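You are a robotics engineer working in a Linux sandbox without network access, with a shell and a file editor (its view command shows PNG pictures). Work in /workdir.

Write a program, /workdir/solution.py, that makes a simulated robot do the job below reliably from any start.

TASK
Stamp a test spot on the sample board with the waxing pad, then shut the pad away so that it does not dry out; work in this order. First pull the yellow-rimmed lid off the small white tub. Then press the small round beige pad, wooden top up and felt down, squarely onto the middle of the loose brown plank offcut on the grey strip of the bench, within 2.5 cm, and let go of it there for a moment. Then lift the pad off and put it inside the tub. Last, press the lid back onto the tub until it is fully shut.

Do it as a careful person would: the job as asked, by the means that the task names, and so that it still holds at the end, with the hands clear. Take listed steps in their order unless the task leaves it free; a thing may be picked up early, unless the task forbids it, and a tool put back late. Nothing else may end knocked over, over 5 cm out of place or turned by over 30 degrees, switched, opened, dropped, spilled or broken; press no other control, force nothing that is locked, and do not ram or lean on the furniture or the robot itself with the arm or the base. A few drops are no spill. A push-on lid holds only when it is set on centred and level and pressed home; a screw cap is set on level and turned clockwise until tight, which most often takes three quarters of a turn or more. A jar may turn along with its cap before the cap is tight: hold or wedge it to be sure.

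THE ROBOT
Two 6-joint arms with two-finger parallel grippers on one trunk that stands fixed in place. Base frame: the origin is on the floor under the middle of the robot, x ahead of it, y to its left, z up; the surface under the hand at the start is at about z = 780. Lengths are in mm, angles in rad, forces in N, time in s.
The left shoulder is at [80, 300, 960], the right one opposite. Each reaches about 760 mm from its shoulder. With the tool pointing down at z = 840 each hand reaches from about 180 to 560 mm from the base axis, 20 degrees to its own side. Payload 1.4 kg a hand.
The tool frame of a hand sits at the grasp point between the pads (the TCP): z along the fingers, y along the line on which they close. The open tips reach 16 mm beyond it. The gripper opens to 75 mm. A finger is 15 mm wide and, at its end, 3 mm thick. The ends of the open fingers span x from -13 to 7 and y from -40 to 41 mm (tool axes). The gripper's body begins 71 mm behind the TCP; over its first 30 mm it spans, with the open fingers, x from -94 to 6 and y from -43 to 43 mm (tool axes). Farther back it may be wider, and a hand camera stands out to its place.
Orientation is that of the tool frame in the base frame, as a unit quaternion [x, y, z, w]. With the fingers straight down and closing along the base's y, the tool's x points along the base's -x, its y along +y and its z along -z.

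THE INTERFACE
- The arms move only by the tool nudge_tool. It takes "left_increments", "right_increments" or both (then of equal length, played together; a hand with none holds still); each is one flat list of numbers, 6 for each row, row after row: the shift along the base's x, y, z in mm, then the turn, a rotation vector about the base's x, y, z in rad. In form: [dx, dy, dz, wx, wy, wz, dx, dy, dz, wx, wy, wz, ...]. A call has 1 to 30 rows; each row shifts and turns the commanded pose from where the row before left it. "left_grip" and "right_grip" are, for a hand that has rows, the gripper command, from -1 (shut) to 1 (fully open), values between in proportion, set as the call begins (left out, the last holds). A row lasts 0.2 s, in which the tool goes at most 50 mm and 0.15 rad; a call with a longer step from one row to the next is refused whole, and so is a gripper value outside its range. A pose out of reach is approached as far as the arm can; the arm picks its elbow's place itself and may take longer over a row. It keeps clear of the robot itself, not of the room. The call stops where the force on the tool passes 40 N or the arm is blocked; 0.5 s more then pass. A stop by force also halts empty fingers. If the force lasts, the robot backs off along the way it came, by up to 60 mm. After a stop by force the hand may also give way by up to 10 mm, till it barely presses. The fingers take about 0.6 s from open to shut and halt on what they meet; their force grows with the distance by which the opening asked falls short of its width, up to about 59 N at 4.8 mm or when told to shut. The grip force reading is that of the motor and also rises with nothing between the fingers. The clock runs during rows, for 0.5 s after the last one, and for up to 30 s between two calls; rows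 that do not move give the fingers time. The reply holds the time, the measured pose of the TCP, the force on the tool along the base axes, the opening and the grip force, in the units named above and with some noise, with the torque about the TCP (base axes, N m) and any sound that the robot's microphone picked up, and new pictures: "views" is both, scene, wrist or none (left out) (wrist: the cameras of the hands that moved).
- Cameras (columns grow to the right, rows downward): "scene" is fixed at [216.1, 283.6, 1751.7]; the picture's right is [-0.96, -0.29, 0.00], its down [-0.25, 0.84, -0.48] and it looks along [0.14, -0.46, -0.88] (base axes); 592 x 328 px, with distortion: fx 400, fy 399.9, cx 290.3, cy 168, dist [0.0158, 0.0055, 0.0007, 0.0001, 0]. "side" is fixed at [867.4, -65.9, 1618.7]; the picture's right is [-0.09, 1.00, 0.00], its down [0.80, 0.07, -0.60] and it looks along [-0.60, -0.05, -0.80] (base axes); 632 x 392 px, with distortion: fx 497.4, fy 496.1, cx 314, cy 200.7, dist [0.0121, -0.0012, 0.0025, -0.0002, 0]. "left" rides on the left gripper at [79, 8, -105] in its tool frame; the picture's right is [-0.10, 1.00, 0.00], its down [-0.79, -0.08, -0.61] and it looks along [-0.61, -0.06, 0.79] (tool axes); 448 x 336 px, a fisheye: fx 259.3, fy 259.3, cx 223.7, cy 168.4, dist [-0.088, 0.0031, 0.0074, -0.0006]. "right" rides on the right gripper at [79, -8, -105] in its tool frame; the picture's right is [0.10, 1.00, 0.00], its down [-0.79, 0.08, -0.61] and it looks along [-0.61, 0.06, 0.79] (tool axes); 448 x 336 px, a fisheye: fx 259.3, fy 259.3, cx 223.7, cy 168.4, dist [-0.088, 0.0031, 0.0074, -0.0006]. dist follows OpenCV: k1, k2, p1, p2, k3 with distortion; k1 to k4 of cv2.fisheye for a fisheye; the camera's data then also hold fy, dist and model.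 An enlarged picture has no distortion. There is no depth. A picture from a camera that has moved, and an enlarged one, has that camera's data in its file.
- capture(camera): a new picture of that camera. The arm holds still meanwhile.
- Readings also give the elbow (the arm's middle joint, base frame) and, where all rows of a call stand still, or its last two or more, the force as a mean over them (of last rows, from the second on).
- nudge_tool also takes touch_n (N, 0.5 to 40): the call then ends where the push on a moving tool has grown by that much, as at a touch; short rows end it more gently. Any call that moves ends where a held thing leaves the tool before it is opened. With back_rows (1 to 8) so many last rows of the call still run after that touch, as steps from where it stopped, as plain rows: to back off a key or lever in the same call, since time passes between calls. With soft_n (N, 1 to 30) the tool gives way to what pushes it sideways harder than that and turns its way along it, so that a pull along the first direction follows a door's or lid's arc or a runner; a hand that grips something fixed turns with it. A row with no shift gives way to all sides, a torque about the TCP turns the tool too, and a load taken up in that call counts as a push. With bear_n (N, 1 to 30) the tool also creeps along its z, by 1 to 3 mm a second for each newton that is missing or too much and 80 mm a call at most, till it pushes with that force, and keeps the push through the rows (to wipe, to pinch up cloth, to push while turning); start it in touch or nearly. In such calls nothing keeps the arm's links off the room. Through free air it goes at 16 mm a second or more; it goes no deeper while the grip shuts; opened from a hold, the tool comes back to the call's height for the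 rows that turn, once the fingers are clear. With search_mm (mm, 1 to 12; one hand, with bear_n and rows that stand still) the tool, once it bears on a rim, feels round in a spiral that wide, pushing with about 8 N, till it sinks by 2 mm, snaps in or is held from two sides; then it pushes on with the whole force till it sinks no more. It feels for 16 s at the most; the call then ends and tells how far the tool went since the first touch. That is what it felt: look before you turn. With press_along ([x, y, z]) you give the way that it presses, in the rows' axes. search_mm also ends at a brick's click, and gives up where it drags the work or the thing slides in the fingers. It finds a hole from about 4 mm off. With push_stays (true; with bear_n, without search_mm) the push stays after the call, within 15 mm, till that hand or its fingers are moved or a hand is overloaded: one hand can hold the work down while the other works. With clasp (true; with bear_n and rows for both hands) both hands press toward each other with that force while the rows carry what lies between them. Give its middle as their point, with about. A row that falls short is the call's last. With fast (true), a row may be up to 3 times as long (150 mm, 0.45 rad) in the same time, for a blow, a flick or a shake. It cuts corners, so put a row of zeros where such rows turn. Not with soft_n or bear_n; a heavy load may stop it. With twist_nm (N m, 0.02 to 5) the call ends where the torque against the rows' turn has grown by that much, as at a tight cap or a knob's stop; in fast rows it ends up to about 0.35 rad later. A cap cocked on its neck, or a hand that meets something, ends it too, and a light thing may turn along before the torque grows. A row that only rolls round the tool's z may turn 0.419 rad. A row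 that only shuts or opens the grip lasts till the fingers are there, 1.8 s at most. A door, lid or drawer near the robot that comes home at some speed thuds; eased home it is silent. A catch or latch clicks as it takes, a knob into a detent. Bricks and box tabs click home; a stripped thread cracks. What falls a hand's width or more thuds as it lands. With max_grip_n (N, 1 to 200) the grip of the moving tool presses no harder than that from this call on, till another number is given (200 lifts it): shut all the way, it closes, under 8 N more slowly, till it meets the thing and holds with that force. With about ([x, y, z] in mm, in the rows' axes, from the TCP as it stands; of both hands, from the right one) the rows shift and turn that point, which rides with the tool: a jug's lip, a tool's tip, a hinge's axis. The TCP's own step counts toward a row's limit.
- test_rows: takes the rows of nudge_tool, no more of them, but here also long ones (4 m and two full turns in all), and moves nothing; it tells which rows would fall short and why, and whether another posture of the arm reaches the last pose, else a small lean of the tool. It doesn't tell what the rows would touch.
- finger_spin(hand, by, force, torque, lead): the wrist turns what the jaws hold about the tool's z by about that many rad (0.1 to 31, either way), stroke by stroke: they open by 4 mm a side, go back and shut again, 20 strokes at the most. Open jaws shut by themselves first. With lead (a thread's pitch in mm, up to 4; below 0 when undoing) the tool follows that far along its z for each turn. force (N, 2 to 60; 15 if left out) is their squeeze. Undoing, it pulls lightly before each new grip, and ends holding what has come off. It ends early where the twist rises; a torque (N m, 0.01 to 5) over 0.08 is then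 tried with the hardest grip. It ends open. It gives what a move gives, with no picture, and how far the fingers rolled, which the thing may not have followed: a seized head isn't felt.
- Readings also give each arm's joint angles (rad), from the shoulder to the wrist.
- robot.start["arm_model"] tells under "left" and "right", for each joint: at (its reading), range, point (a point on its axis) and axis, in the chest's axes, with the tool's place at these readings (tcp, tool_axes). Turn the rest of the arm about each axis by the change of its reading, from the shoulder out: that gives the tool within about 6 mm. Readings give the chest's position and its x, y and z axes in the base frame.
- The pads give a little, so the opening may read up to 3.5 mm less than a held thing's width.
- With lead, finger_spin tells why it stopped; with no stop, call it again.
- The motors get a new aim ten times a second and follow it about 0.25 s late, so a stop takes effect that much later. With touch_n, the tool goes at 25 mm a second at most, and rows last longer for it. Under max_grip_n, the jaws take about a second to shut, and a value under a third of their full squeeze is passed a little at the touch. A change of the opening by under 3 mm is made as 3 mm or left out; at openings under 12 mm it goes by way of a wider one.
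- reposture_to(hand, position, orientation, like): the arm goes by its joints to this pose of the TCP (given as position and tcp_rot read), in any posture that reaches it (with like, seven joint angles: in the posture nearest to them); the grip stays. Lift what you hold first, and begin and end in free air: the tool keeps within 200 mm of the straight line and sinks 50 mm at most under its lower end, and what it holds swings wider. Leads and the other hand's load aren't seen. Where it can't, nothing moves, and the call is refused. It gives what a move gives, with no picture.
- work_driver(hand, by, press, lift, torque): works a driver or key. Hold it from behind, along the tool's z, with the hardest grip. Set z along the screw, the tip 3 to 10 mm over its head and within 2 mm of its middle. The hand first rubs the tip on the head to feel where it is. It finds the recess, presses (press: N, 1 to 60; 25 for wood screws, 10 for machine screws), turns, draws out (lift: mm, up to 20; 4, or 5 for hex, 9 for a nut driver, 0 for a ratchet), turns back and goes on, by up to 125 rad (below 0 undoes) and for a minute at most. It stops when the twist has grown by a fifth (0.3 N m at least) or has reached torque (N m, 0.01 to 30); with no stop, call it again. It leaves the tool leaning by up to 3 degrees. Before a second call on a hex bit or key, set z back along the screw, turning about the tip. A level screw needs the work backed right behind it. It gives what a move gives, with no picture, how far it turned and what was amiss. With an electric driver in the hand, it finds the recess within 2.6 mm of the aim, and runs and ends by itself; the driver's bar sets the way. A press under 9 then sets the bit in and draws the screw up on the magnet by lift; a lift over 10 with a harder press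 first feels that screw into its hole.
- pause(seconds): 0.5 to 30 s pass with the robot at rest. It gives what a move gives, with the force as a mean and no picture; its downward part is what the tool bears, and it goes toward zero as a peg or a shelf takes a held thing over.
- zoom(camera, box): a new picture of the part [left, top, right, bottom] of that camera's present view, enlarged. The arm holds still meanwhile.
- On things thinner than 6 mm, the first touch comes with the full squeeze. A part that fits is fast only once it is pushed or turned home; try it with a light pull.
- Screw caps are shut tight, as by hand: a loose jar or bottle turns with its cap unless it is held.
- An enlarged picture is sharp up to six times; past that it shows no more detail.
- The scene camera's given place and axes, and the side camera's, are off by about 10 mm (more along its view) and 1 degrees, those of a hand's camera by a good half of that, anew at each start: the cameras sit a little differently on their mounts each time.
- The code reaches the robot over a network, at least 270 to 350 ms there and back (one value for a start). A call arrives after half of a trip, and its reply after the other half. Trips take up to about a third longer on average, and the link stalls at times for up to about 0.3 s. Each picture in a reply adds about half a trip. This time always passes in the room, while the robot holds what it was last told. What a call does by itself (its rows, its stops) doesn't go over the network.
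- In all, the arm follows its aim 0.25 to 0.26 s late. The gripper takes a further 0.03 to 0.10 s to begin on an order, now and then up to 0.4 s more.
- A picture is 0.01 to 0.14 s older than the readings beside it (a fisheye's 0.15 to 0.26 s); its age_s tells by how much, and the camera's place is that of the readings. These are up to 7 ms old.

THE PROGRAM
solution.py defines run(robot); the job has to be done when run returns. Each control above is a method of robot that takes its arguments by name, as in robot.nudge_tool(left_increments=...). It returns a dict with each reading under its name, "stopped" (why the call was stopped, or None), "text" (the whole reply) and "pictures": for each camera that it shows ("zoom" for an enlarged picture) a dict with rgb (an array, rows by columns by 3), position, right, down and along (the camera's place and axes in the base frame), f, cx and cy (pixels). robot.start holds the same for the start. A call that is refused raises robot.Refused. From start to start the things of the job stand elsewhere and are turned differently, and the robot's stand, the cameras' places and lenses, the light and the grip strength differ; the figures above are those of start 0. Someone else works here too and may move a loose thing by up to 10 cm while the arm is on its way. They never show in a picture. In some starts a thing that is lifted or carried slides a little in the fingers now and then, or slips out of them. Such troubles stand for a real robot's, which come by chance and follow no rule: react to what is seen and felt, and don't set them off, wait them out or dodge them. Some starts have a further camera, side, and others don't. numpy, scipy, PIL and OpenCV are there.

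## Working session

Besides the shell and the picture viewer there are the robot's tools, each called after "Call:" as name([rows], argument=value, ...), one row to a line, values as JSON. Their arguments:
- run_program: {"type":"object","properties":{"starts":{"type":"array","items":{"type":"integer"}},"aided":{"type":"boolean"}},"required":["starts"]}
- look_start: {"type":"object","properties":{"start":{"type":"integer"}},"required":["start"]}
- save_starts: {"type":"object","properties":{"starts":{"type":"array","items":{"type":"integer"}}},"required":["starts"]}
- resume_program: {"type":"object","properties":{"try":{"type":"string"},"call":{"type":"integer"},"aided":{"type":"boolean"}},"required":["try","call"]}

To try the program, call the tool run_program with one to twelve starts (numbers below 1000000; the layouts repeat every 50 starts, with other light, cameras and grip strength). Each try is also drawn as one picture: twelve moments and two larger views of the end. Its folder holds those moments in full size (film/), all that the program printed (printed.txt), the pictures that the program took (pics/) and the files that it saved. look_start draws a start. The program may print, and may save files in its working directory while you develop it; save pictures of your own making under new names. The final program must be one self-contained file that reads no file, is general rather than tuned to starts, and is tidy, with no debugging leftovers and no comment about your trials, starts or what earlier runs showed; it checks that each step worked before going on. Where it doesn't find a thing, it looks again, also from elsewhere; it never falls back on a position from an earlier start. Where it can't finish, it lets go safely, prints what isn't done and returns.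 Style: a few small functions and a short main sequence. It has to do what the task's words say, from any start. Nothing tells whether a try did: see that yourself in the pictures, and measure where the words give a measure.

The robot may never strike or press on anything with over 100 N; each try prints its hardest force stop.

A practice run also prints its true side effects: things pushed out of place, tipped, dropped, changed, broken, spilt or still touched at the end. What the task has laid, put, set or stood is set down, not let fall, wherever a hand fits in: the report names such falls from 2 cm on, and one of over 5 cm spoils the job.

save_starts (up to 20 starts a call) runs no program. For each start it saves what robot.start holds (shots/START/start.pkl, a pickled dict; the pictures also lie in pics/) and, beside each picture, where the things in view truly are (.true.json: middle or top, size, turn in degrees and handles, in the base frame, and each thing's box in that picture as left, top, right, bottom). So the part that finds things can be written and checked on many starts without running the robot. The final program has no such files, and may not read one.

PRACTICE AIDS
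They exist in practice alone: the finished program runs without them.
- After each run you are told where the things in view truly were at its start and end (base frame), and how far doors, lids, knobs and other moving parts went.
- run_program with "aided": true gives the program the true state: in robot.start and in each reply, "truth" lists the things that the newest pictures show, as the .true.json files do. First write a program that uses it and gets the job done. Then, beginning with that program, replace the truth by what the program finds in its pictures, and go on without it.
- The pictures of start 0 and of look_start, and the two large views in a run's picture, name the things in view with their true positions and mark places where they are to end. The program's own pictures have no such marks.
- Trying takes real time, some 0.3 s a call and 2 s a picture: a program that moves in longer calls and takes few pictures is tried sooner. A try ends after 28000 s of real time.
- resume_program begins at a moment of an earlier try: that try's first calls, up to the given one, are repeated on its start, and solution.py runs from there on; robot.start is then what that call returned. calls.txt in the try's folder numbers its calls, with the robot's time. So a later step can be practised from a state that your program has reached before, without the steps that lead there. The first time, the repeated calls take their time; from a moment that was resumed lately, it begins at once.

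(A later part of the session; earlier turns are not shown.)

Call:
run_program(starts=[3202,3206,3210,3214,3218,3222,3226,3230,3234,3238,3242,3246])

```text
start 3202: the program ran to its end; ended at 265 s after 164 calls; force stops 0; side effects: none; picture: runs/096_start3202/film.png
truly, at the start (base frame, mm): wood filler tub middle [573.0, -143.0, 825.0], turned -166.0 degrees; felt wax pad middle [429.0, 5.0, 796.0], turned 76.0 degrees; plank offcut middle [522.0, 198.0, 787.0], turned 109.0 degrees; floor wax tin middle [520.0, 480.0, 794.0], turned 90.0 degrees; lid middle [573.0, -143.0, 868.0], turned -166.0 degrees; moisture meter middle [545.0, -600.0, 791.0], turned 180.0 degrees; rubber mallet middle [790.0, 170.0, 827.0], turned 98.0 degrees; spray bottle middle [800.0, 470.0, 933.0], turned -100.0 degrees
truly, at the end (base frame, mm): wood filler tub middle [563.0, -152.0, 825.0], turned -165.0 degrees; felt wax pad middle [559.0, -154.0, 800.0], turned 77.0 degrees; plank offcut middle [522.0, 199.0, 787.0], turned 109.0 degrees; floor wax tin middle [520.0, 480.0, 794.0], turned 90.0 degrees; moisture meter middle [545.0, -600.0, 791.0], turned 180.0 degrees
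truly, parts that move: spray bottle trigger turns from 0 (shut) to 20 (open) degrees: -0 at the start, -0 to -0 on the way, -0 at the end
Done.

start 3206: the program ran to its end; ended at 273 s after 162 calls; force stops 0; side effects: none; picture: runs/096_start3206/film.png
truly, at the start (base frame, mm): wood filler tub middle [564.0, -32.0, 825.0], turned -90.0 degrees; felt wax pad middle [422.0, -32.0, 796.0], turned 5.0 degrees; plank offcut middle [553.0, 158.0, 787.0], turned 72.0 degrees; floor wax tin middle [520.0, 530.0, 794.0], turned 90.0 degrees; moisture meter middle [545.0, -550.0, 791.0], turned 180.0 degrees; lid middle [564.0, -32.0, 868.0], turned -90.0 degrees; rubber mallet middle [790.0, 220.0, 827.0], turned 98.0 degrees
truly, at the end (base frame, mm): wood filler tub middle [558.0, -38.0, 825.0], turned -91.0 degrees; felt wax pad middle [562.0, -42.0, 800.0], turned 15.0 degrees; plank offcut middle [553.0, 158.0, 787.0], turned 72.0 degrees; floor wax tin middle [520.0, 530.0, 794.0], turned 90.0 degrees; moisture meter middle [545.0, -550.0, 791.0], turned 180.0 degrees
truly, parts that move: spray bottle trigger turns from 0 (shut) to 20 (open) degrees: -0 at the start, -0 to -0 on the way, -0 at the end
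Done.

start 3210: the program ran to its end; ended at 289 s after 181 calls; force stops 0; side effects: none; picture: runs/096_start3210/film.png
truly, at the start (base frame, mm): wood filler tub middle [424.0, -217.0, 825.0], turned -91.0 degrees; felt wax pad middle [341.0, 82.0, 796.0], turned 152.0 degrees; plank offcut middle [483.0, 93.0, 787.0], turned 180.0 degrees; lid middle [424.0, -217.0, 868.0], turned -91.0 degrees; floor wax tin middle [420.0, 480.0, 794.0], turned 90.0 degrees; rubber mallet middle [690.0, 170.0, 827.0], turned 98.0 degrees; spray bottle middle [700.0, 470.0, 933.0], turned -100.0 degrees; moisture meter middle [445.0, -600.0, 791.0], turned 180.0 degrees; spray bottle trigger middle [706.0, 506.0, 1023.0], turned to -0.0 degrees (shut 0.0, open 20.0); tape measure middle [665.0, -50.0, 831.0], turned 120.0 degrees; masking tape middle [830.0, 370.0, 810.0], turned 90.0 degrees
truly, at the end (base frame, mm): wood filler tub middle [411.0, -229.0, 825.0], turned -88.0 degrees; felt wax pad middle [413.0, -231.0, 800.0], turned 135.0 degrees; plank offcut middle [482.0, 92.0, 787.0], turned 180.0 degrees; floor wax tin middle [420.0, 480.0, 794.0], turned 90.0 degrees; moisture meter middle [445.0, -600.0, 791.0], turned 180.0 degrees; lid middle [411.0, -229.0, 868.0], turned -88.0 degrees; spray bottle middle [700.0, 470.0, 933.0], turned -100.0 degrees
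truly, parts that move: spray bottle trigger turns from 0 (shut) to 20 (open) degrees: -0 at the start, -0 to -0 on the way, -0 at the end
stow_pad: the pad is not quite where the overview showed it
Done.

start 3214: the program ran to its end; ended at 269 s after 162 calls; force stops 0; side effects: none; picture: runs/096_start3214/film.png
truly, at the start (base frame, mm): wood filler tub middle [542.0, -232.0, 825.0], turned 48.0 degrees; felt wax pad middle [433.0, -26.0, 796.0], turned -116.0 degrees; plank offcut middle [538.0, 165.0, 787.0], turned -94.0 degrees; lid middle [542.0, -232.0, 868.0], turned 48.0 degrees; floor wax tin middle [470.0, 530.0, 794.0], turned 90.0 degrees; moisture meter middle [495.0, -550.0, 791.0], turned 180.0 degrees; rubber mallet middle [740.0, 220.0, 827.0], turned 98.0 degrees; spray bottle middle [750.0, 520.0, 933.0], turned -100.0 degrees; tape measure middle [715.0, 0.0, 831.0], turned 120.0 degrees
truly, at the end (base frame, mm): wood filler tub middle [533.0, -239.0, 825.0], turned 45.0 degrees; felt wax pad middle [534.0, -248.0, 800.0], turned -129.0 degrees; plank offcut middle [538.0, 165.0, 787.0], turned -94.0 degrees; floor wax tin middle [470.0, 530.0, 794.0], turned 90.0 degrees; moisture meter middle [495.0, -550.0, 791.0], turned 180.0 degrees; lid middle [533.0, -239.0, 868.0], turned 47.0 degrees
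truly, parts that move: spray bottle trigger turns from 0 (shut) to 20 (open) degrees: -0 at the start, -0 to -0 on the way, -0 at the end
Done.

start 3218: the program ran to its end; ended at 276 s after 165 calls; force stops 0; side effects: none; picture: runs/096_start3218/film.png
truly, at the start (base frame, mm): wood filler tub middle [495.0, -6.0, 825.0], turned 96.0 degrees; felt wax pad middle [474.0, 133.0, 796.0], turned -71.0 degrees; plank offcut middle [480.0, 311.0, 787.0], turned -48.0 degrees; moisture meter middle [495.0, -500.0, 791.0], turned 180.0 degrees; floor wax tin middle [470.0, 580.0, 794.0], turned 90.0 degrees; lid middle [495.0, -6.0, 868.0], turned 96.0 degrees; rubber mallet middle [740.0, 270.0, 827.0], turned 98.0 degrees; tape measure middle [715.0, 50.0, 831.0], turned 120.0 degrees; spray bottle middle [750.0, 570.0, 933.0], turned -100.0 degrees
truly, at the end (base frame, mm): wood filler tub middle [489.0, -17.0, 825.0], turned 97.0 degrees; felt wax pad middle [488.0, -18.0, 800.0], turned -83.0 degrees; plank offcut middle [481.0, 311.0, 787.0], turned -48.0 degrees; floor wax tin middle [470.0, 580.0, 794.0], turned 90.0 degrees; moisture meter middle [495.0, -500.0, 791.0], turned 180.0 degrees
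truly, parts that move: spray bottle trigger turns from 0 (shut) to 20 (open) degrees: -0 at the start, -0 to -0 on the way, -0 at the end
Done.

start 3222: the program ran to its end; ended at 265 s after 158 calls; force stops 0; side effects: none; picture: runs/096_start3222/film.png
truly, at the start (base frame, mm): wood filler tub middle [449.0, -106.0, 825.0], turned 167.0 degrees; felt wax pad middle [540.0, 23.0, 796.0], turned 26.0 degrees; plank offcut middle [594.0, 202.0, 787.0], turned 3.0 degrees; lid middle [449.0, -106.0, 868.0], turned 167.0 degrees; floor wax tin middle [520.0, 480.0, 794.0], turned 90.0 degrees; moisture meter middle [545.0, -600.0, 791.0], turned 180.0 degrees; rubber mallet middle [790.0, 170.0, 827.0], turned 98.0 degrees; spray bottle middle [800.0, 470.0, 933.0], turned -100.0 degrees; tape measure middle [765.0, -50.0, 831.0], turned 120.0 degrees
truly, at the end (base frame, mm): wood filler tub middle [442.0, -121.0, 825.0], turned 171.0 degrees; felt wax pad middle [443.0, -125.0, 800.0], turned 12.0 degrees; plank offcut middle [593.0, 202.0, 787.0], turned 3.0 degrees; floor wax tin middle [520.0, 480.0, 794.0], turned 90.0 degrees; moisture meter middle [545.0, -600.0, 791.0], turned 180.0 degrees; lid middle [442.0, -121.0, 868.0], turned 169.0 degrees
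truly, parts that move: spray bottle trigger turns from 0 (shut) to 20 (open) degrees: -0 at the start, -0 to -0 on the way, -0 at the end
Done.

start 3226: the program ran to its end; ended at 265 s after 160 calls; force stops 0; side effects: none; picture: runs/096_start3226/film.png
truly, at the start (base frame, mm): wood filler tub middle [483.0, -200.0, 825.0], turned 69.0 degrees; felt wax pad middle [335.0, -42.0, 796.0], turned 173.0 degrees; plank offcut middle [453.0, 218.0, 787.0], turned 170.0 degrees; lid middle [483.0, -200.0, 868.0], turned 69.0 degrees; floor wax tin middle [420.0, 530.0, 794.0], turned 90.0 degrees; moisture meter middle [445.0, -550.0, 791.0], turned 180.0 degrees; rubber mallet middle [690.0, 220.0, 827.0], turned 98.0 degrees; spray bottle middle [700.0, 520.0, 933.0], turned -100.0 degrees; tape measure middle [665.0, 0.0, 831.0], turned 120.0 degrees; tapping block middle [770.0, -138.0, 813.0], turned 38.0 degrees; spray bottle trigger middle [706.0, 556.0, 1023.0], turned to -0.0 degrees (shut 0.0, open 20.0)
truly, at the end (base frame, mm): wood filler tub middle [473.0, -210.0, 825.0], turned 68.0 degrees; felt wax pad middle [474.0, -210.0, 800.0], turned 175.0 degrees; plank offcut middle [453.0, 218.0, 787.0], turned 170.0 degrees; floor wax tin middle [420.0, 530.0, 794.0], turned 90.0 degrees; moisture meter middle [445.0, -550.0, 791.0], turned 180.0 degrees; lid middle [473.0, -210.0, 868.0], turned 68.0 degrees
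truly, parts that move: spray bottle trigger turns from 0 (shut) to 20 (open) degrees: -0 at the start, -0 to -0 on the way, -0 at the end
Done.

start 3230: the program ran to its end; ended at 272 s after 167 calls; force stops 0; side effects: none; picture: runs/096_start3230/film.png
truly, at the start (base frame, mm): wood filler tub middle [640.0, 39.0, 825.0], turned 178.0 degrees; felt wax pad middle [521.0, 63.0, 796.0], turned 63.0 degrees; plank offcut middle [522.0, 285.0, 787.0], turned -70.0 degrees; moisture meter middle [545.0, -500.0, 791.0], turned 180.0 degrees; floor wax tin middle [520.0, 580.0, 794.0], turned 90.0 degrees; lid middle [640.0, 39.0, 868.0], turned 178.0 degrees; rubber mallet middle [790.0, 270.0, 827.0], turned 98.0 degrees; tape measure middle [765.0, 50.0, 831.0], turned 120.0 degrees
truly, at the end (base frame, mm): wood filler tub middle [623.0, 26.0, 825.0], turned 178.0 degrees; felt wax pad middle [630.0, 21.0, 800.0], turned 63.0 degrees; plank offcut middle [522.0, 285.0, 787.0], turned -70.0 degrees; floor wax tin middle [520.0, 580.0, 794.0], turned 90.0 degrees; moisture meter middle [545.0, -500.0, 791.0], turned 180.0 degrees
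truly, parts that move: spray bottle trigger turns from 0 (shut) to 20 (open) degrees: -0 at the start, -0 to -0 on the way, -0 at the end
Done.

start 3234: the program ran to its end; ended at 271 s after 160 calls; force stops 0; side effects: none; picture: runs/096_start3234/film.png
truly, at the start (base frame, mm): wood filler tub middle [428.0, -132.0, 825.0], turned 12.0 degrees; felt wax pad middle [398.0, 30.0, 796.0], turned 137.0 degrees; plank offcut middle [464.0, 240.0, 787.0], turned -154.0 degrees; lid middle [428.0, -132.0, 868.0], turned 12.0 degrees; floor wax tin middle [470.0, 530.0, 794.0], turned 90.0 degrees; moisture meter middle [495.0, -550.0, 791.0], turned 180.0 degrees; rubber mallet middle [740.0, 220.0, 827.0], turned 98.0 degrees; spray bottle middle [750.0, 520.0, 933.0], turned -100.0 degrees; tape measure middle [715.0, 0.0, 831.0], turned 120.0 degrees
truly, at the end (base frame, mm): wood filler tub middle [421.0, -142.0, 825.0], turned 14.0 degrees; felt wax pad middle [419.0, -141.0, 800.0], turned 120.0 degrees; plank offcut middle [464.0, 241.0, 787.0], turned -154.0 degrees; floor wax tin middle [470.0, 530.0, 794.0], turned 90.0 degrees; moisture meter middle [495.0, -550.0, 791.0], turned 180.0 degrees; lid middle [421.0, -142.0, 868.0], turned 18.0 degrees
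truly, parts that move: spray bottle trigger turns from 0 (shut) to 20 (open) degrees: -0 at the start, -0 to -0 on the way, -0 at the end
Done.

start 3238: the program ran to its end; ended at 282 s after 170 calls; force stops 0; side effects: none; picture: runs/096_start3238/film.png
truly, at the start (base frame, mm): wood filler tub middle [425.0, -204.0, 825.0], turned 105.0 degrees; felt wax pad middle [478.0, 3.0, 796.0], turned -151.0 degrees; plank offcut middle [468.0, 176.0, 787.0], turned -106.0 degrees; lid middle [425.0, -204.0, 868.0], turned 105.0 degrees; floor wax tin middle [420.0, 480.0, 794.0], turned 90.0 degrees; rubber mallet middle [690.0, 170.0, 827.0], turned 98.0 degrees; moisture meter middle [445.0, -600.0, 791.0], turned 180.0 degrees; spray bottle middle [700.0, 470.0, 933.0], turned -100.0 degrees; spray bottle trigger middle [706.0, 506.0, 1023.0], turned to -0.0 degrees (shut 0.0, open 20.0); tape measure middle [665.0, -50.0, 831.0], turned 120.0 degrees; masking tape middle [830.0, 370.0, 810.0], turned 90.0 degrees
truly, at the end (base frame, mm): wood filler tub middle [413.0, -216.0, 825.0], turned 104.0 degrees; felt wax pad middle [418.0, -222.0, 800.0], turned -173.0 degrees; plank offcut middle [468.0, 176.0, 787.0], turned -106.0 degrees; floor wax tin middle [420.0, 480.0, 794.0], turned 90.0 degrees; moisture meter middle [445.0, -600.0, 791.0], turned 180.0 degrees; lid middle [413.0, -216.0, 868.0], turned 103.0 degrees; spray bottle middle [700.0, 470.0, 933.0], turned -100.0 degrees
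truly, parts that move: spray bottle trigger turns from 0 (shut) to 20 (open) degrees: -0 at the start, -0 to -0 on the way, -0 at the end
stamp: the pad is no longer where it was
Done.

start 3242: the program ran to its end; ended at 308 s after 181 calls; force stops 0; side effects: none; picture: runs/096_start3242/film.png
truly, at the start (base frame, mm): wood filler tub middle [487.0, -196.0, 825.0], turned 69.0 degrees; felt wax pad middle [335.0, 78.0, 796.0], turned -87.0 degrees; plank offcut middle [468.0, 227.0, 787.0], turned 100.0 degrees; lid middle [487.0, -196.0, 868.0], turned 69.0 degrees; floor wax tin middle [420.0, 530.0, 794.0], turned 90.0 degrees; moisture meter middle [445.0, -550.0, 791.0], turned 180.0 degrees; rubber mallet middle [690.0, 220.0, 827.0], turned 98.0 degrees; spray bottle middle [700.0, 520.0, 933.0], turned -100.0 degrees; tape measure middle [665.0, 0.0, 831.0], turned 120.0 degrees; tapping block middle [770.0, -138.0, 813.0], turned 38.0 degrees; spray bottle trigger middle [706.0, 556.0, 1023.0], turned to -0.0 degrees (shut 0.0, open 20.0)
truly, at the end (base frame, mm): wood filler tub middle [482.0, -205.0, 825.0], turned 74.0 degrees; felt wax pad middle [479.0, -202.0, 800.0], turned -98.0 degrees; plank offcut middle [468.0, 227.0, 787.0], turned 100.0 degrees; floor wax tin middle [420.0, 530.0, 794.0], turned 90.0 degrees; moisture meter middle [445.0, -550.0, 791.0], turned 180.0 degrees; lid middle [482.0, -205.0, 868.0], turned 76.0 degrees; spray bottle middle [700.0, 520.0, 933.0], turned -100.0 degrees
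truly, parts that move: spray bottle trigger turns from 0 (shut) to 20 (open) degrees: -0 at the start, -0 to -0 on the way, -0 at the end
stamp: the pad is not quite where the overview showed it
Done.

start 3246: the program ran to its end; ended at 255 s after 157 calls; force stops 0; side effects: none; picture: runs/096_start3246/film.png
truly, at the start (base frame, mm): wood filler tub middle [412.0, -151.0, 825.0], turned 118.0 degrees; felt wax pad middle [376.0, 148.0, 796.0], turned 110.0 degrees; plank offcut middle [566.0, 172.0, 787.0], turned 172.0 degrees; lid middle [412.0, -151.0, 868.0], turned 118.0 degrees; floor wax tin middle [470.0, 480.0, 794.0], turned 90.0 degrees; moisture meter middle [495.0, -600.0, 791.0], turned 180.0 degrees; rubber mallet middle [740.0, 170.0, 827.0], turned 98.0 degrees; spray bottle middle [750.0, 470.0, 933.0], turned -100.0 degrees; tape measure middle [715.0, -50.0, 831.0], turned 120.0 degrees; spray bottle trigger middle [756.0, 506.0, 1023.0], turned to -0.0 degrees (shut 0.0, open 20.0); tapping block middle [820.0, -188.0, 813.0], turned 38.0 degrees
truly, at the end (base frame, mm): wood filler tub middle [408.0, -157.0, 825.0], turned 119.0 degrees; felt wax pad middle [412.0, -164.0, 800.0], turned 87.0 degrees; plank offcut middle [566.0, 172.0, 787.0], turned 172.0 degrees; floor wax tin middle [470.0, 480.0, 794.0], turned 90.0 degrees; moisture meter middle [495.0, -600.0, 791.0], turned 180.0 degrees; lid middle [408.0, -157.0, 868.0], turned 119.0 degrees
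truly, parts that move: spray bottle trigger turns from 0 (shut) to 20 (open) degrees: -0 at the start, -0 to -0 on the way, -0 at the end
Done.
```

```bash
cd /workdir && md5sum solution.py dev/prog.py dev/prog_v12.py && wc -l solution.py && cat dev/verify.py && ls -d */ | head -30 && python3 dev/verify.py '096*'
```

```text
381766d3229e512601e2e77e2f45df69  solution.py
381766d3229e512601e2e77e2f45df69  dev/prog.py
381766d3229e512601e2e77e2f45df69  dev/prog_v12.py
752 solution.py
import sys,glob,json,re,os,numpy as np,cv2
from PIL import Image
sys.path.insert(0,'dev'); import prog as P
A=np.array
def load(d,n):
    j=json.load(open(f'{d}/pics/{n:03d}_scene.json')); j={k:(A(v) if isinstance(v,list) else v) for k,v in j.items()}
    j['rgb']=A(Image.open(f'{d}/pics/{n:03d}_scene.png').convert('RGB')); return j
def crop(p,c,half,S,marks=()):
    u=P.project(p,c); s=np.linalg.norm(P.project(p,c+A([half,0,0]))-u); k=S/2/s
    im=cv2.warpAffine(p['rgb'],A([[k,0,S/2-k*u[0]],[0,k,S/2-k*u[1]]]),(S,S),flags=cv2.INTER_CUBIC)
    for pts,col in marks: cv2.polylines(im,[np.int32(((P.project(p,pts)-u)*k+S/2)*8)],True,col,1,cv2.LINE_AA,3)
    return im
S=250; cols=[]
ring=A([P.heading(a) for a in range(0,360,10)])
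for d in sorted(sum([glob.glob('runs/'+a) for a in sys.argv[1:]],[]),key=lambda d:int(d.split('start')[1])):
    N=sorted(int(os.path.basename(f)[:3]) for f in glob.glob(d+'/pics/*_scene.png'))
    n=[n for n in N if all(n+k in N for k in (1,4,5,6)) and n+2 not in N and n>60][0]
    p=load(d,n)
    # plank corners from a rectangle fit, pad from its outline
    view=P.top_view(p,P.PLANK,795); fits=[cv2.filter2D(view,-1,s) for s in P.stencils(P.PLANK)]
    c0,_=P.locate(p,P.PLANK,795,(P.XS[:,None]<P.strip_edge(load(d,0))-12)&(P.YS>-100))
    i,j=int(round((c0[0]-200)/2.5)),int(round((c0[1]+500)/2.5)); az=4*int(np.argmax([f[i,j] for f in fits]))
    a,b=P.heading(az)*77.5,P.heading(az+90)*107.5
    near=np.hypot(P.XS[:,None]-c0[0],P.YS-c0[1])<60
    pad,_=P.locate(p,P.PAD,811,near)
    im=crop(p,c0,140,S,[(c0+A([a+b,a-b,-a-b,b-a]),(0,255,0)),(c0+16*P.UP+(25+28)*ring,(0,255,255))])
    cv2.putText(im,f"{d.split('start')[1]}: {np.linalg.norm((pad-c0)[:2]):.0f} mm",(4,16),0,.55,(255,255,255),2)
    last=load(d,N[-1]); lid,_=P.locate(last,P.LID,868,P.XS[:,None]<700)
    end=dict(last,rgb=A(Image.open(sorted(glob.glob(d+'/film/*'))[-1]).convert('RGB').resize(last['rgb'].shape[1::-1])))
    cols.append(np.vstack([im,crop(end,lid-20*P.UP,140,S)]))
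    print(d[5:],'stamp off',(pad-c0)[:2].round(0))
while len(cols)%6 and len(cols)>6 and len(cols)!=10: cols.append(cols[0]*0)
w=5 if len(cols)==10 else 6
Image.fromarray(np.vstack([np.hstack(cols[i:i+w]) for i in range(0,len(cols),w)])).save('viz/verify.png')
dev/
pics/
runs/
shots/
start0/
viz/
096_start3202 stamp off [ 4. -6.]
096_start3206 stamp off [ 0. -4.]
096_start3210 stamp off [ 2. -3.]
096_start3214 stamp off [6. 2.]
096_start3218 stamp off [-7. -3.]
096_start3222 stamp off [2. 0.]
096_start3226 stamp off [-6. -9.]
096_start3230 stamp off [ 5. -2.]
096_start3234 stamp off [3. 4.]
096_start3238 stamp off [ 1. -4.]
096_start3242 stamp off [8. 6.]
096_start3246 stamp off [-7.  0.]
```

View /workdir/viz/verify.png

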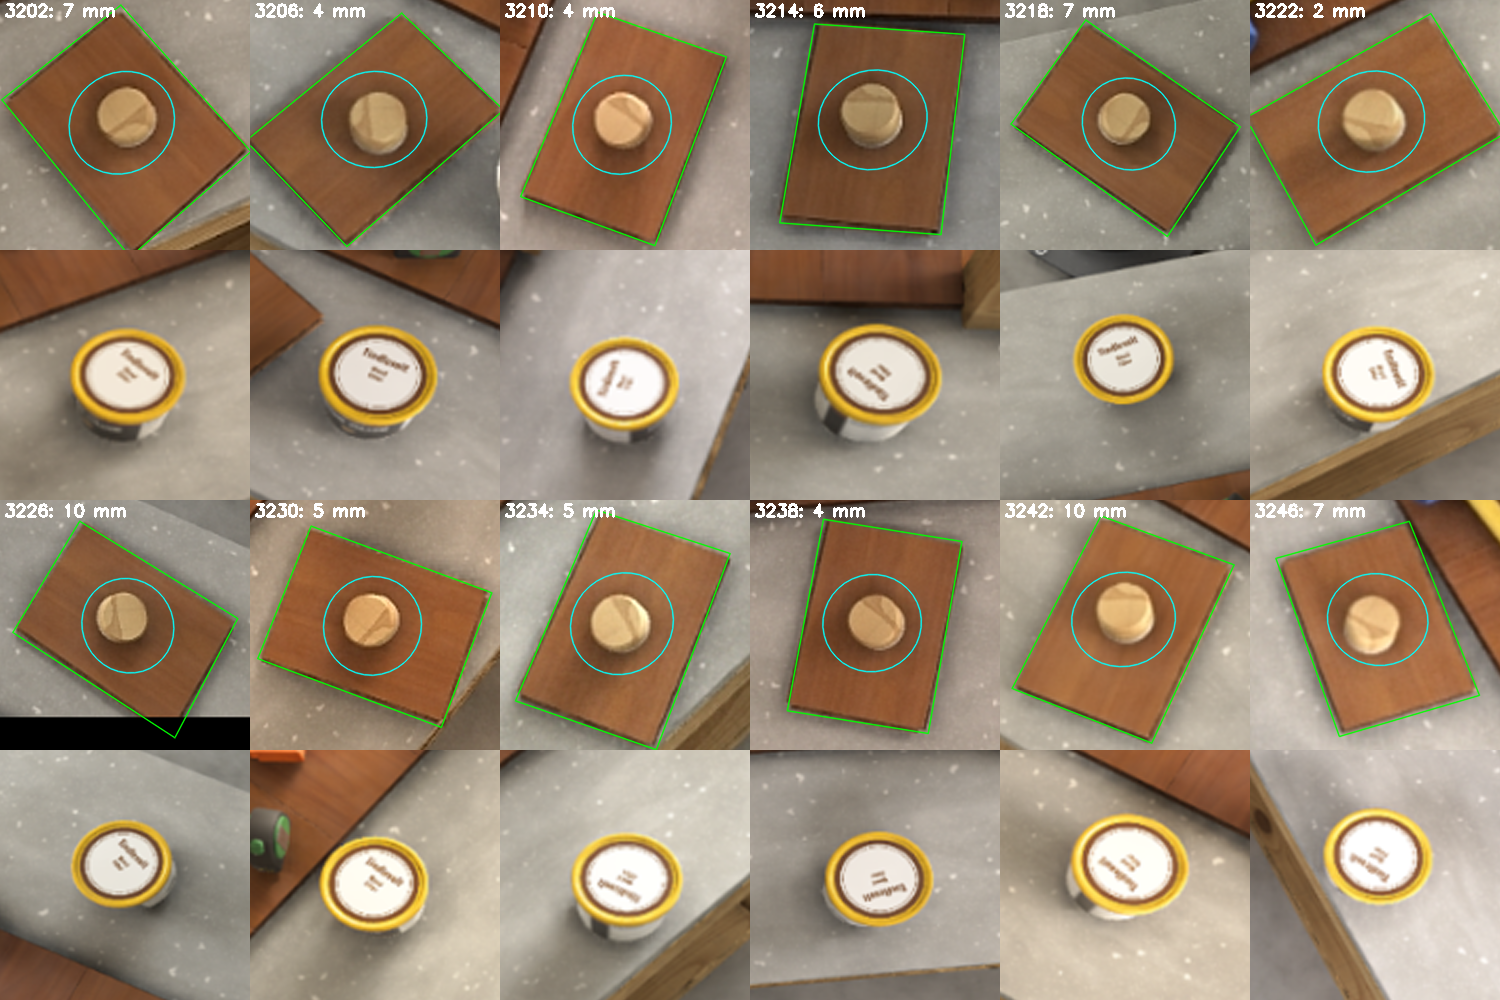

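```bash
cd /workdir && cat solution.py | sed -n 1,380p
```

```text
"""Open the tub, stamp the plank with the waxing pad, put the pad in the tub and shut it.

Both hands pinch the lid's rim to pull it off. The right hand then keeps the lid while the left one
handles the pad. The scene camera finds things; a hand's own camera guides each grip.
Lengths are in mm and angles in degrees.
"""
import re
from functools import reduce

import cv2
import numpy as np
from scipy.spatial.transform import Rotation as Rot

A = np.array
norm = np.linalg.norm
UP, FLAT = A([0, 0, 1.]), A([1., 1, 0])
LEFT, RIGHT = "left", "right"
SIDE = {LEFT: 1, RIGHT: -1}
OPEN = 75
LEAD = 22  # the most by which a command has to lead its hand through free air
STIFFNESS = A([80, 80, 80, 10, 10, 10])  # N m per rad, from the shoulder out
BENCH = 780
CLEAR, HIGH = BENCH + 175, BENCH + 230
LID, TUB, PAD, FALLEN, PLANK = "lid", "open tub", "pad", "fallen pad", "plank"
SIZE = {LID: (59, 10), TUB: (54.5, 11), PAD: (27.5, 29), FALLEN: (27.5, 31)}  # radius and height (tub: of its collar)
GRIP = {LID: (2.5, 14.5), PAD: (48, 60), FALLEN: (25, 68)}  # openings at which the fingers hold a thing
PLANK_SIZE = (155, 215, 15)
LEVEL = {LID: BENCH + 88, TUB: BENCH + 89, PAD: BENCH + 16, FALLEN: BENCH + 28, PLANK: BENCH + 15}
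TINTS = {  # log R/G and log G/B against grey, then their spreads; further tints are for glare and wood grain
    LID: [(.19, 1.25, .17, .65), (.11, .68, .1, .23), (-.01, .45, .08, .25)],
    TUB: [(.15, .27, .08, .14)],
    PAD: [(.16, .31, .08, .13), (.25, .43, .06, .1)],
    PLANK: [(.38, .37, .12, .16), (.27, .19, .07, .08)],
}
SURE = {LID: .18, TUB: .45, PAD: .53, FALLEN: .04, PLANK: .48}
CELL = 2.5
XS, YS = np.arange(200, 850, CELL), np.arange(-500, 600, CELL)


class Trouble(Exception):
    """A step did not go as it should."""


def check(fine, complaint):
    if not fine:
        raise Trouble(complaint)


# ---------------------------------------------------------------- arm geometry

def heading(azimuth):
    return A([np.cos(np.radians(azimuth)), np.sin(np.radians(azimuth)), 0])


def tool(azimuth, pitch, roll=0):
    """Orientation of a hand whose fingers point down at pitch 0 and level, along the azimuth, at pitch 90."""
    return Rot.from_euler("ZYZ", [azimuth, 180 - pitch, roll], degrees=True)


def from_shoulder(hand, point):
    return point - A([60, 300 * SIDE[hand], 960])


def bearing(hand, point):
    x, y, _ = from_shoulder(hand, point)
    return np.degrees(np.arctan2(y, x))


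def sag(hand, point):
    """By how much a hand's readings lie beyond its true place."""
    return 8 * heading(bearing(hand, point))


def joints(hand, point, turn):
    """The six joint angles (rad) for a pose, elbow up; a pose out of reach gives an overstretched elbow."""
    x, y, z = turn.as_matrix().T
    wrist = from_shoulder(hand, point - 166.5 * z - 43.9 * x)
    swing = np.arctan2(wrist[1], wrist[0])
    ahead = heading(np.degrees(swing))
    dip = (np.arctan2(z @ ahead, z[2]) + np.pi / 4) % (2 * np.pi) - np.pi / 4
    out, up = wrist @ ahead - 20 - 73.9 * np.sin(dip), wrist[2] - 73.9 * np.cos(dip)
    upper, lower = 264, 252.2
    stretch = (out ** 2 + up ** 2 - upper ** 2 - lower ** 2) / (2 * upper * lower)
    bend = np.arccos(np.clip(stretch, -1, 1)) - max(0, stretch - 1)
    lift = np.arctan2(out, up) - np.arctan2(lower * np.sin(bend), upper + lower * np.cos(bend))
    across = ahead * np.cos(dip) - UP * np.sin(dip)
    yaw, roll = np.arcsin(z @ np.cross(UP, ahead)), np.arctan2(across @ y, across @ x)
    side = SIDE[hand]
    return A([-side * swing, lift, bend + .24, dip - lift - bend - .24, np.pi / 2 + side * yaw, side * roll])


def slack(hand, point, turn, elbow=.64):
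    """How far (rad) the tightest joint is from the end of its comfortable range."""
    q = joints(hand, point, turn)
    return min((q - [-2.48, -1.44, elbow, -1.33, .38, -1.96]).min(), ([2.92, 1.96, 2.85, 1.33, 2.76, 1.96] - q).min())


def jacobian(hand, point, turn):
    """The tool's shift (m) and turn (rad) for each rad of each joint."""
    steps = [joints(hand, point + 1000 * d[:3], Rot.from_rotvec(d[3:]) * turn) for d in np.eye(6) * 1e-4]
    return np.linalg.inv((A(steps) - joints(hand, point, turn)).T / 1e-4)


def facing(hand, point, pitch):
    """The pose at a point with the fingers pointing away from the shoulder."""
    return point, tool(bearing(hand, point), pitch)


def steepest(hand, points, least=0, most=50, elbow=1.):
    """The smallest pitch at which a hand reaches all the points with a bent elbow, or else the best one."""
    def merit(pitch):
        return min(0, *(slack(hand, *facing(hand, point, pitch), elbow) for point in points)), -pitch

    return max(range(least, most + 1, 2), key=merit)


def rim_turn(hand, lid, room, wish, most=90):
    """Heading and nearly level orientation for pinching the lid's rim: well within reach, close to the wished
    heading, and with the gripper no farther out along x than room beyond the lid's middle."""
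    side, options = SIDE[hand], []
    for pitch in range(most, 70, -2):
        for azimuth in bearing(hand, lid) - side * np.arange(0, 90, 2):
            turn, way = tool(azimuth, pitch, -90 * side), heading(azimuth)
            ease = min(slack(hand, lid - way * back + UP * rise, turn) for back, rise in ((68, 0), (100, 0), (45, 30)))
            crowded = max(0, 94 * abs(way[1]) - 139 * way[0] - room)
            options.append(((crowded, max(0, -ease), -pitch, abs(azimuth - wish)), azimuth, turn))
    return min(options, key=lambda option: option[0])[1:]


def between(start, end):
    """The shift and rotation vector that lead from one pose to another."""
    return np.r_[end[0] - start[0], (end[1] * start[1].inv()).as_rotvec()]


def moved(pose, step):
    return pose[0] + step[:3], Rot.from_rotvec(step[3:]) * pose[1]


def swung(hand, pose, angle):
    """A pose turned about the upright through the shoulder."""
    turn, arm = Rot.from_euler("z", angle, degrees=True), from_shoulder(hand, pose[0])
    return pose[0] - arm + turn.apply(arm), turn * pose[1]


# ---------------------------------------------------------------- seeing

def project(pic, points):
    """Pixels at which base-frame points appear in a picture."""
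    ray = (points - pic["position"]) @ A([pic["right"], pic["down"], pic["along"]]).T
    aside, k = np.hypot(ray[..., 0], ray[..., 1]) + 1e-9, pic["dist"]
    angle = np.arctan2(aside, ray[..., 2])
    if pic["model"] == "fisheye":
        radius = np.minimum(angle, 1.5)
        radius = radius * np.polyval([*k[::-1], 1], radius ** 2)
    else:
        radius = np.tan(np.minimum(angle, 1.2))
        radius = radius * np.polyval([k[1], k[0], 1], radius ** 2)
    return ray[..., :2] * (radius / aside)[..., None] * [pic["f"], pic["fy"]] + [pic["cx"], pic["cy"]]


def sample(image, pixels):
    pixels = pixels.astype("f4")
    return cv2.remap(image, pixels[..., 0], pixels[..., 1], cv2.INTER_LINEAR, borderMode=cv2.BORDER_REPLICATE)


def plane(xs, ys, z):
    return np.stack(np.meshgrid(xs, ys, z, indexing="ij"), -1)[:, :, 0]


def cell_distance(point):
    return np.hypot(XS[:, None] - point[0], YS - point[1])


def log_light(pic, floor=4):
    return np.log(cv2.GaussianBlur(pic["rgb"].astype("f4"), (0, 0), .6) + floor)


def likeness(pic, thing):
    """How well each pixel's tint matches a thing's, from 0 to 1, with the bench taken as grey."""
    light = log_light(pic)
    tint = light[..., :2] - light[..., 1:]
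    strip = plane(np.arange(380, 600, 5), np.arange(-400, 500, 5), BENCH)
    bench = sample(np.dstack([tint, light[..., 1]]), project(pic, strip))
    grey = bench[(np.abs(bench[..., :2] - [.06, .08]) < .16).all(-1) & (bench[..., 2] > 4.2), :2]
    grey = np.median(grey, 0) if len(grey) > 50 else A([.06, .08])
    miss = np.min([(((tint - grey - one[:2]) / one[2:]) ** 2).sum(-1) for one in TINTS[thing]], 0)
    return (1 / (1 + miss ** 2) * (light[..., 0] > 3.6)).astype("f4")


def top_view(pic, thing, z):
    return sample(np.pad(likeness(pic, thing), 1), project(pic, plane(XS, YS, z)) + 1)


def fresh_view(pic, earlier):
    """A top view of the pad's tint, less what earlier pictures show of it away from where the pad then was."""
    view = top_view(pic, PAD, LEVEL[FALLEN])
    for then, pad in earlier:
        view *= 1 - cv2.dilate(top_view(then, PAD, LEVEL[FALLEN]), np.ones((5, 5))) * (cell_distance(pad) > 60)
    return view


def stencils(thing):
    """Filters that answer 1 where a thing's outline is lined with its tint inside and not outside."""
    x, y = np.mgrid[-64:65, -64:65] * CELL
    if thing == PLANK:
        depths = [np.minimum(PLANK_SIZE[0] / 2 - abs(x * c + y * s), PLANK_SIZE[1] / 2 - abs(y * c - x * s))
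                  for c, s, _ in map(heading, range(0, 180, 4))]
    else:
        depths = [(46 if thing == TUB else SIZE[thing][0]) + .5 - np.hypot(x, y)]
    for depth in depths:
        inside, outside = (depth > 0) & (depth < (8 if thing == LID else 20)), (depth < 0) & (depth > -14)
        yield (inside / inside.sum() - outside / outside.sum()).astype("f4")


def locate(pic, thing, z, allowed, earlier=()):
    """A thing's middle at height z and how well it fits there, among the allowed cells of the top view."""
    view = fresh_view(pic, earlier) if thing == FALLEN else top_view(pic, thing, z)
    fit = np.max([cv2.filter2D(view, -1, stencil) for stencil in stencils(thing)], 0) * allowed
    i, j = np.unravel_index(fit.argmax(), fit.shape)
    weight = np.maximum(fit - .85 * fit[i, j], 0) * (cell_distance((XS[i], YS[j])) < 12) + 1e-12
    return A([weight.sum(1) @ XS, weight.sum(0) @ YS, z * weight.sum()]) / weight.sum(), fit[i, j]


def strip_edge(pic):
    """The x at which the brown floorboards begin beyond the grey strip."""
    brown = (top_view(pic, PLANK, LEVEL[PLANK]) > .3).mean(1)
    return XS[np.convolve(brown, np.repeat([1, -1], 16), "same").argmax()] - 8


def on_plank(pic, point):
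    around = point + A([[42 * heading(azimuth) for azimuth in range(0, 360, 6)]]) - SIZE[PAD][1] / 2 * UP
    return (sample(likeness(pic, PLANK), project(pic, around)) > .3).mean() > .45


def outline(thing, eye):
    """Lines, anticlockwise as seen from the eye, along those edges of a round thing that show clearly."""
    radius, height = SIZE[thing]
    toward, half = np.degrees([np.arctan2(eye[1], eye[0]), np.arccos(min(.9, radius / norm(eye[:2])))])
    near, far = (radius * A([heading(toward + angle) for angle in np.linspace(start, half, 20)])
                 for start in (-half, 360 - half))
    if thing == TUB:
        wall = np.outer(np.linspace(14, 45, 11), UP)
        return [near, far, near[::2] - height * UP, .955 * near[0] - wall, .955 * near[-1] - wall]
    top = UP * height / 2
    side = np.outer(np.linspace(-.7, .7, 11), top)
    rims = {LID: [(far if eye[2] > norm(eye) / 2 else near) + top, near[::-1] - top],
            PAD: [far + top, near[::-1] - .7 * top],
            FALLEN: [far + top, near + top, near[::-1] - .8 * top]}[thing]
    return [near[-1] - side, near[0] + side, *rims]


def tint_gauge(pic, thing):
    """A measure of how well outlines, given as pixels and outward normals, part a thing's tint from the rest."""
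    like = np.clip(2 * likeness(pic, thing), 0, 1)
    return lambda pixels, out: np.mean(
        [sample(like, pixels - k * out) - sample(like, pixels + k * out) for k in (1.5, 4)], (0, 2))


def edge_gauge(pic):
    """A measure of how well outlines run along edges of any colour."""
    light = log_light(pic, 8) / 8
    square = ((cv2.Sobel(light, -1, 1, 0) + 1j * cv2.Sobel(light, -1, 0, 1)) ** 2).mean(-1)
    edges = cv2.GaussianBlur(np.dstack([square.real, square.imag]), (0, 0), .8)
    slope = norm(edges, axis=2, keepdims=True) ** .5
    edges /= slope * (slope + .04) + 1e-9
    return lambda pixels, out: (sample(edges, pixels) @ [1, 1j] / (out @ [1, 1j]) ** 2).real.mean(1)


def fit_disc(pic, thing, guess, upright=False, lie=Rot.identity()):
    """The place near a guess where a round thing's outline fits best, and how well; upright fixes height and tilt."""
    gauge = edge_gauge(pic) if thing in (TUB, FALLEN) else tint_gauge(pic, thing)
    leeway = 5 if thing == TUB else 12  # in height
    scatter = [20, 20, 0, 0, 0, 0] if upright else [20, 20, leeway, .04, .04, .1 * (thing == FALLEN)]
    fits, chance = np.zeros((1, 6)), np.random.default_rng(0)
    for spread in .8 ** np.arange(18):
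        middle = guess + fits[-1, :3]
        lines = [lie.apply(line) for line in outline(thing, lie.inv().apply(pic["position"] - middle))]
        points = np.vstack([(line[1:] + line[:-1]) / 2 for line in lines])
        out = np.vstack([np.diff(project(pic, middle + line), axis=0) for line in lines]) @ [[0, -1], [1, 0]]
        fits = np.repeat(fits, 3000 // len(fits), 0) + spread * chance.normal(size=(3000, 6)) * scatter
        pixels = project(pic, guess + fits[:, None, :3] + points + np.cross(fits[:, None, 3:], points))
        scores = gauge(pixels, out / norm(out, axis=1, keepdims=True))
        fits = fits[(scores - norm(fits / [200, 200, 10 * leeway, .55, .55, 1], axis=1) ** 2).argsort()[-30:]]
    return guess + fits[:, :3].mean(0), scores.max()


def fit_fallen(pic, guess):
    """The same for a pad that lies felt up or stands on its edge, facing any way."""
    x, y, _ = pic["position"] - guess
    azimuths = np.arctan2(y, x) + np.linspace(-1.4, 1.4, 8)
    lies = [Rot.identity()] + [Rot.from_euler("ZY", [azimuth, np.pi / 2]) for azimuth in azimuths]
    return max((fit_disc(pic, FALLEN, guess, lie=lie) for lie in lies), key=lambda fit: fit[1])


def mount_error(pic, point, turn):
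    """How far a hand camera sits from its given place, in tool axes, judged by the open fingertips."""
    along = np.linspace(.1, 1, 6)[:, None]
    edges = np.vstack([[5, 37.5, 16] + along * [-13, 0, -6], [7, 40, 16] + along * [0, 3.8, -26], [[7, 38.7, 16]] * 6])
    out = np.repeat([[0, -1.2, 0], [0, 1.2, 0], [0, 0, 2.5]], 6, 0)
    edges, out = (np.vstack([one, one * [1, -1, 1]]) for one in (edges, out))
    light = np.log(cv2.GaussianBlur(pic["rgb"].astype("f4").mean(2), (0, 0), .8) + 4)
    best = np.zeros(3)
    for step in (1.5, .4):
        shifts = best + step * np.mgrid[-9:10, -9:10, -9:10].reshape(3, -1).T
        bright, dark = (sample(light, project(pic, point + (edges + k * out - shifts[:, None]) @ turn.as_matrix().T))
                        for k in (1, -1))
        best = shifts[np.clip(bright - dark, -.5, .5).mean(1).argmax()]
    return best


# ---------------------------------------------------------------- the robot

class Rig:
    """The robot, its newest readings and commands, and what is known of the bench."""

    def __init__(self, robot):
        self.robot, self.now = robot, dict(robot.start)
        self.told = {hand: self.pose(hand) for hand in SIDE}
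        self.mount = {hand: mount_error(self.now["pictures"][hand], *self.pose(hand)) for hand in SIDE}
        self.edge = strip_edge(self.now["pictures"]["scene"])
        self.cameras = [camera for camera in ("scene", "side", LEFT) if camera in self.now["pictures"]]
        self.blind = 0  # how often the present step has missed a thing
        self.bias = np.zeros(3)  # from a place in the overview to the same place in a hand's camera
        self.taken = {}  # the pose at which each hand took its load
        self.asked = {hand: OPEN for hand in SIDE}  # the opening last asked of each hand
        self.earlier = []  # scene pictures that show the pad, each with its place
        self.sealed, self.tub, self.aside = True, None, None

    def pose(self, hand):
        return A(self.now[hand + "_position"], float), Rot.from_quat(self.now[hand + "_tcp_rot"])

    def opening(self, hand):
        return self.now[hand + "_opening"]

    def arrived(self, hand, point):
        """Whether a hand is at a point, or rests on something."""
        return norm(self.pose(hand)[0] - point) < 2.5 or self.now[hand + "_wrist_force"][2] > 6

    def call(self, name, **args):
        reply = getattr(self.robot, name)(**args)
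        self.now.update(reply)
        heard = " ".join(line for line in reply["text"].splitlines() if line.startswith("heard"))
        self.sealed = "snap" in heard or self.sealed and "pop" not in heard
        return reply

    def play(self, rows, **options):
        """Play each hand's rows and keep track of its command; gives the reason for a stop."""
        increments = {hand + "_increments": np.ravel(rows[hand]).tolist() for hand in rows}
        reply = self.call("nudge_tool", **increments, **options)
        short = re.search(r"out of reach.*?row (\d+)", reply["text"])  # a row that falls short ends the call
        for hand in rows:
            played = rows[hand][:int(short[1]) - 1] if short else rows[hand]
            self.told[hand] = self.pose(hand) if reply["stopped"] else reduce(moved, played, self.told[hand])
        return reply["stopped"]

    def shift(self, steps, stride=25, rest=0):
        """Change each hand's command smoothly by its shift, or shift and turn; gives the reason for a stop."""
        steps = {hand: np.r_[step, 0, 0, 0][:6] for hand, step in steps.items()}
        count = max(int(max(norm(step[:3]) / stride, norm(step[3:]) / .09)) + 1 for step in steps.values())
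        shares = np.r_[-np.diff(np.cos(np.linspace(0, np.pi, min(count, 30 - rest) + 1))) / 2, [0] * rest]
        return self.play({hand: np.outer(shares, step) for hand, step in steps.items()})

    def go(self, goals, stride=25, tries=1):
        """Move hands to poses; the commands keep a limited lead to make up for sag and friction."""
        for _ in range(tries):
            steps = {}
            for hand, goal in goals.items():
                lead = between(self.pose(hand), self.told[hand])
                steps[hand] = between(self.told[hand], moved(goal, lead * min(1, LEAD / (norm(lead[:3]) + 1e-9))))
            stopped = self.shift(steps, stride, rest=2)
            check(not stopped, stopped)
            if all(self.arrived(hand, goals[hand][0]) for hand in goals):
                break

    def travel(self, hand, point, turn):
        """Swing a hand through free air, round its shoulder."""
        if norm(self.told[hand][0] - self.pose(hand)[0]) > LEAD:  # sag alone does not explain such a gap
            self.told[hand] = self.pose(hand)
        start = self.told[hand]
        swing = bearing(hand, point) - bearing(hand, start[0])
```

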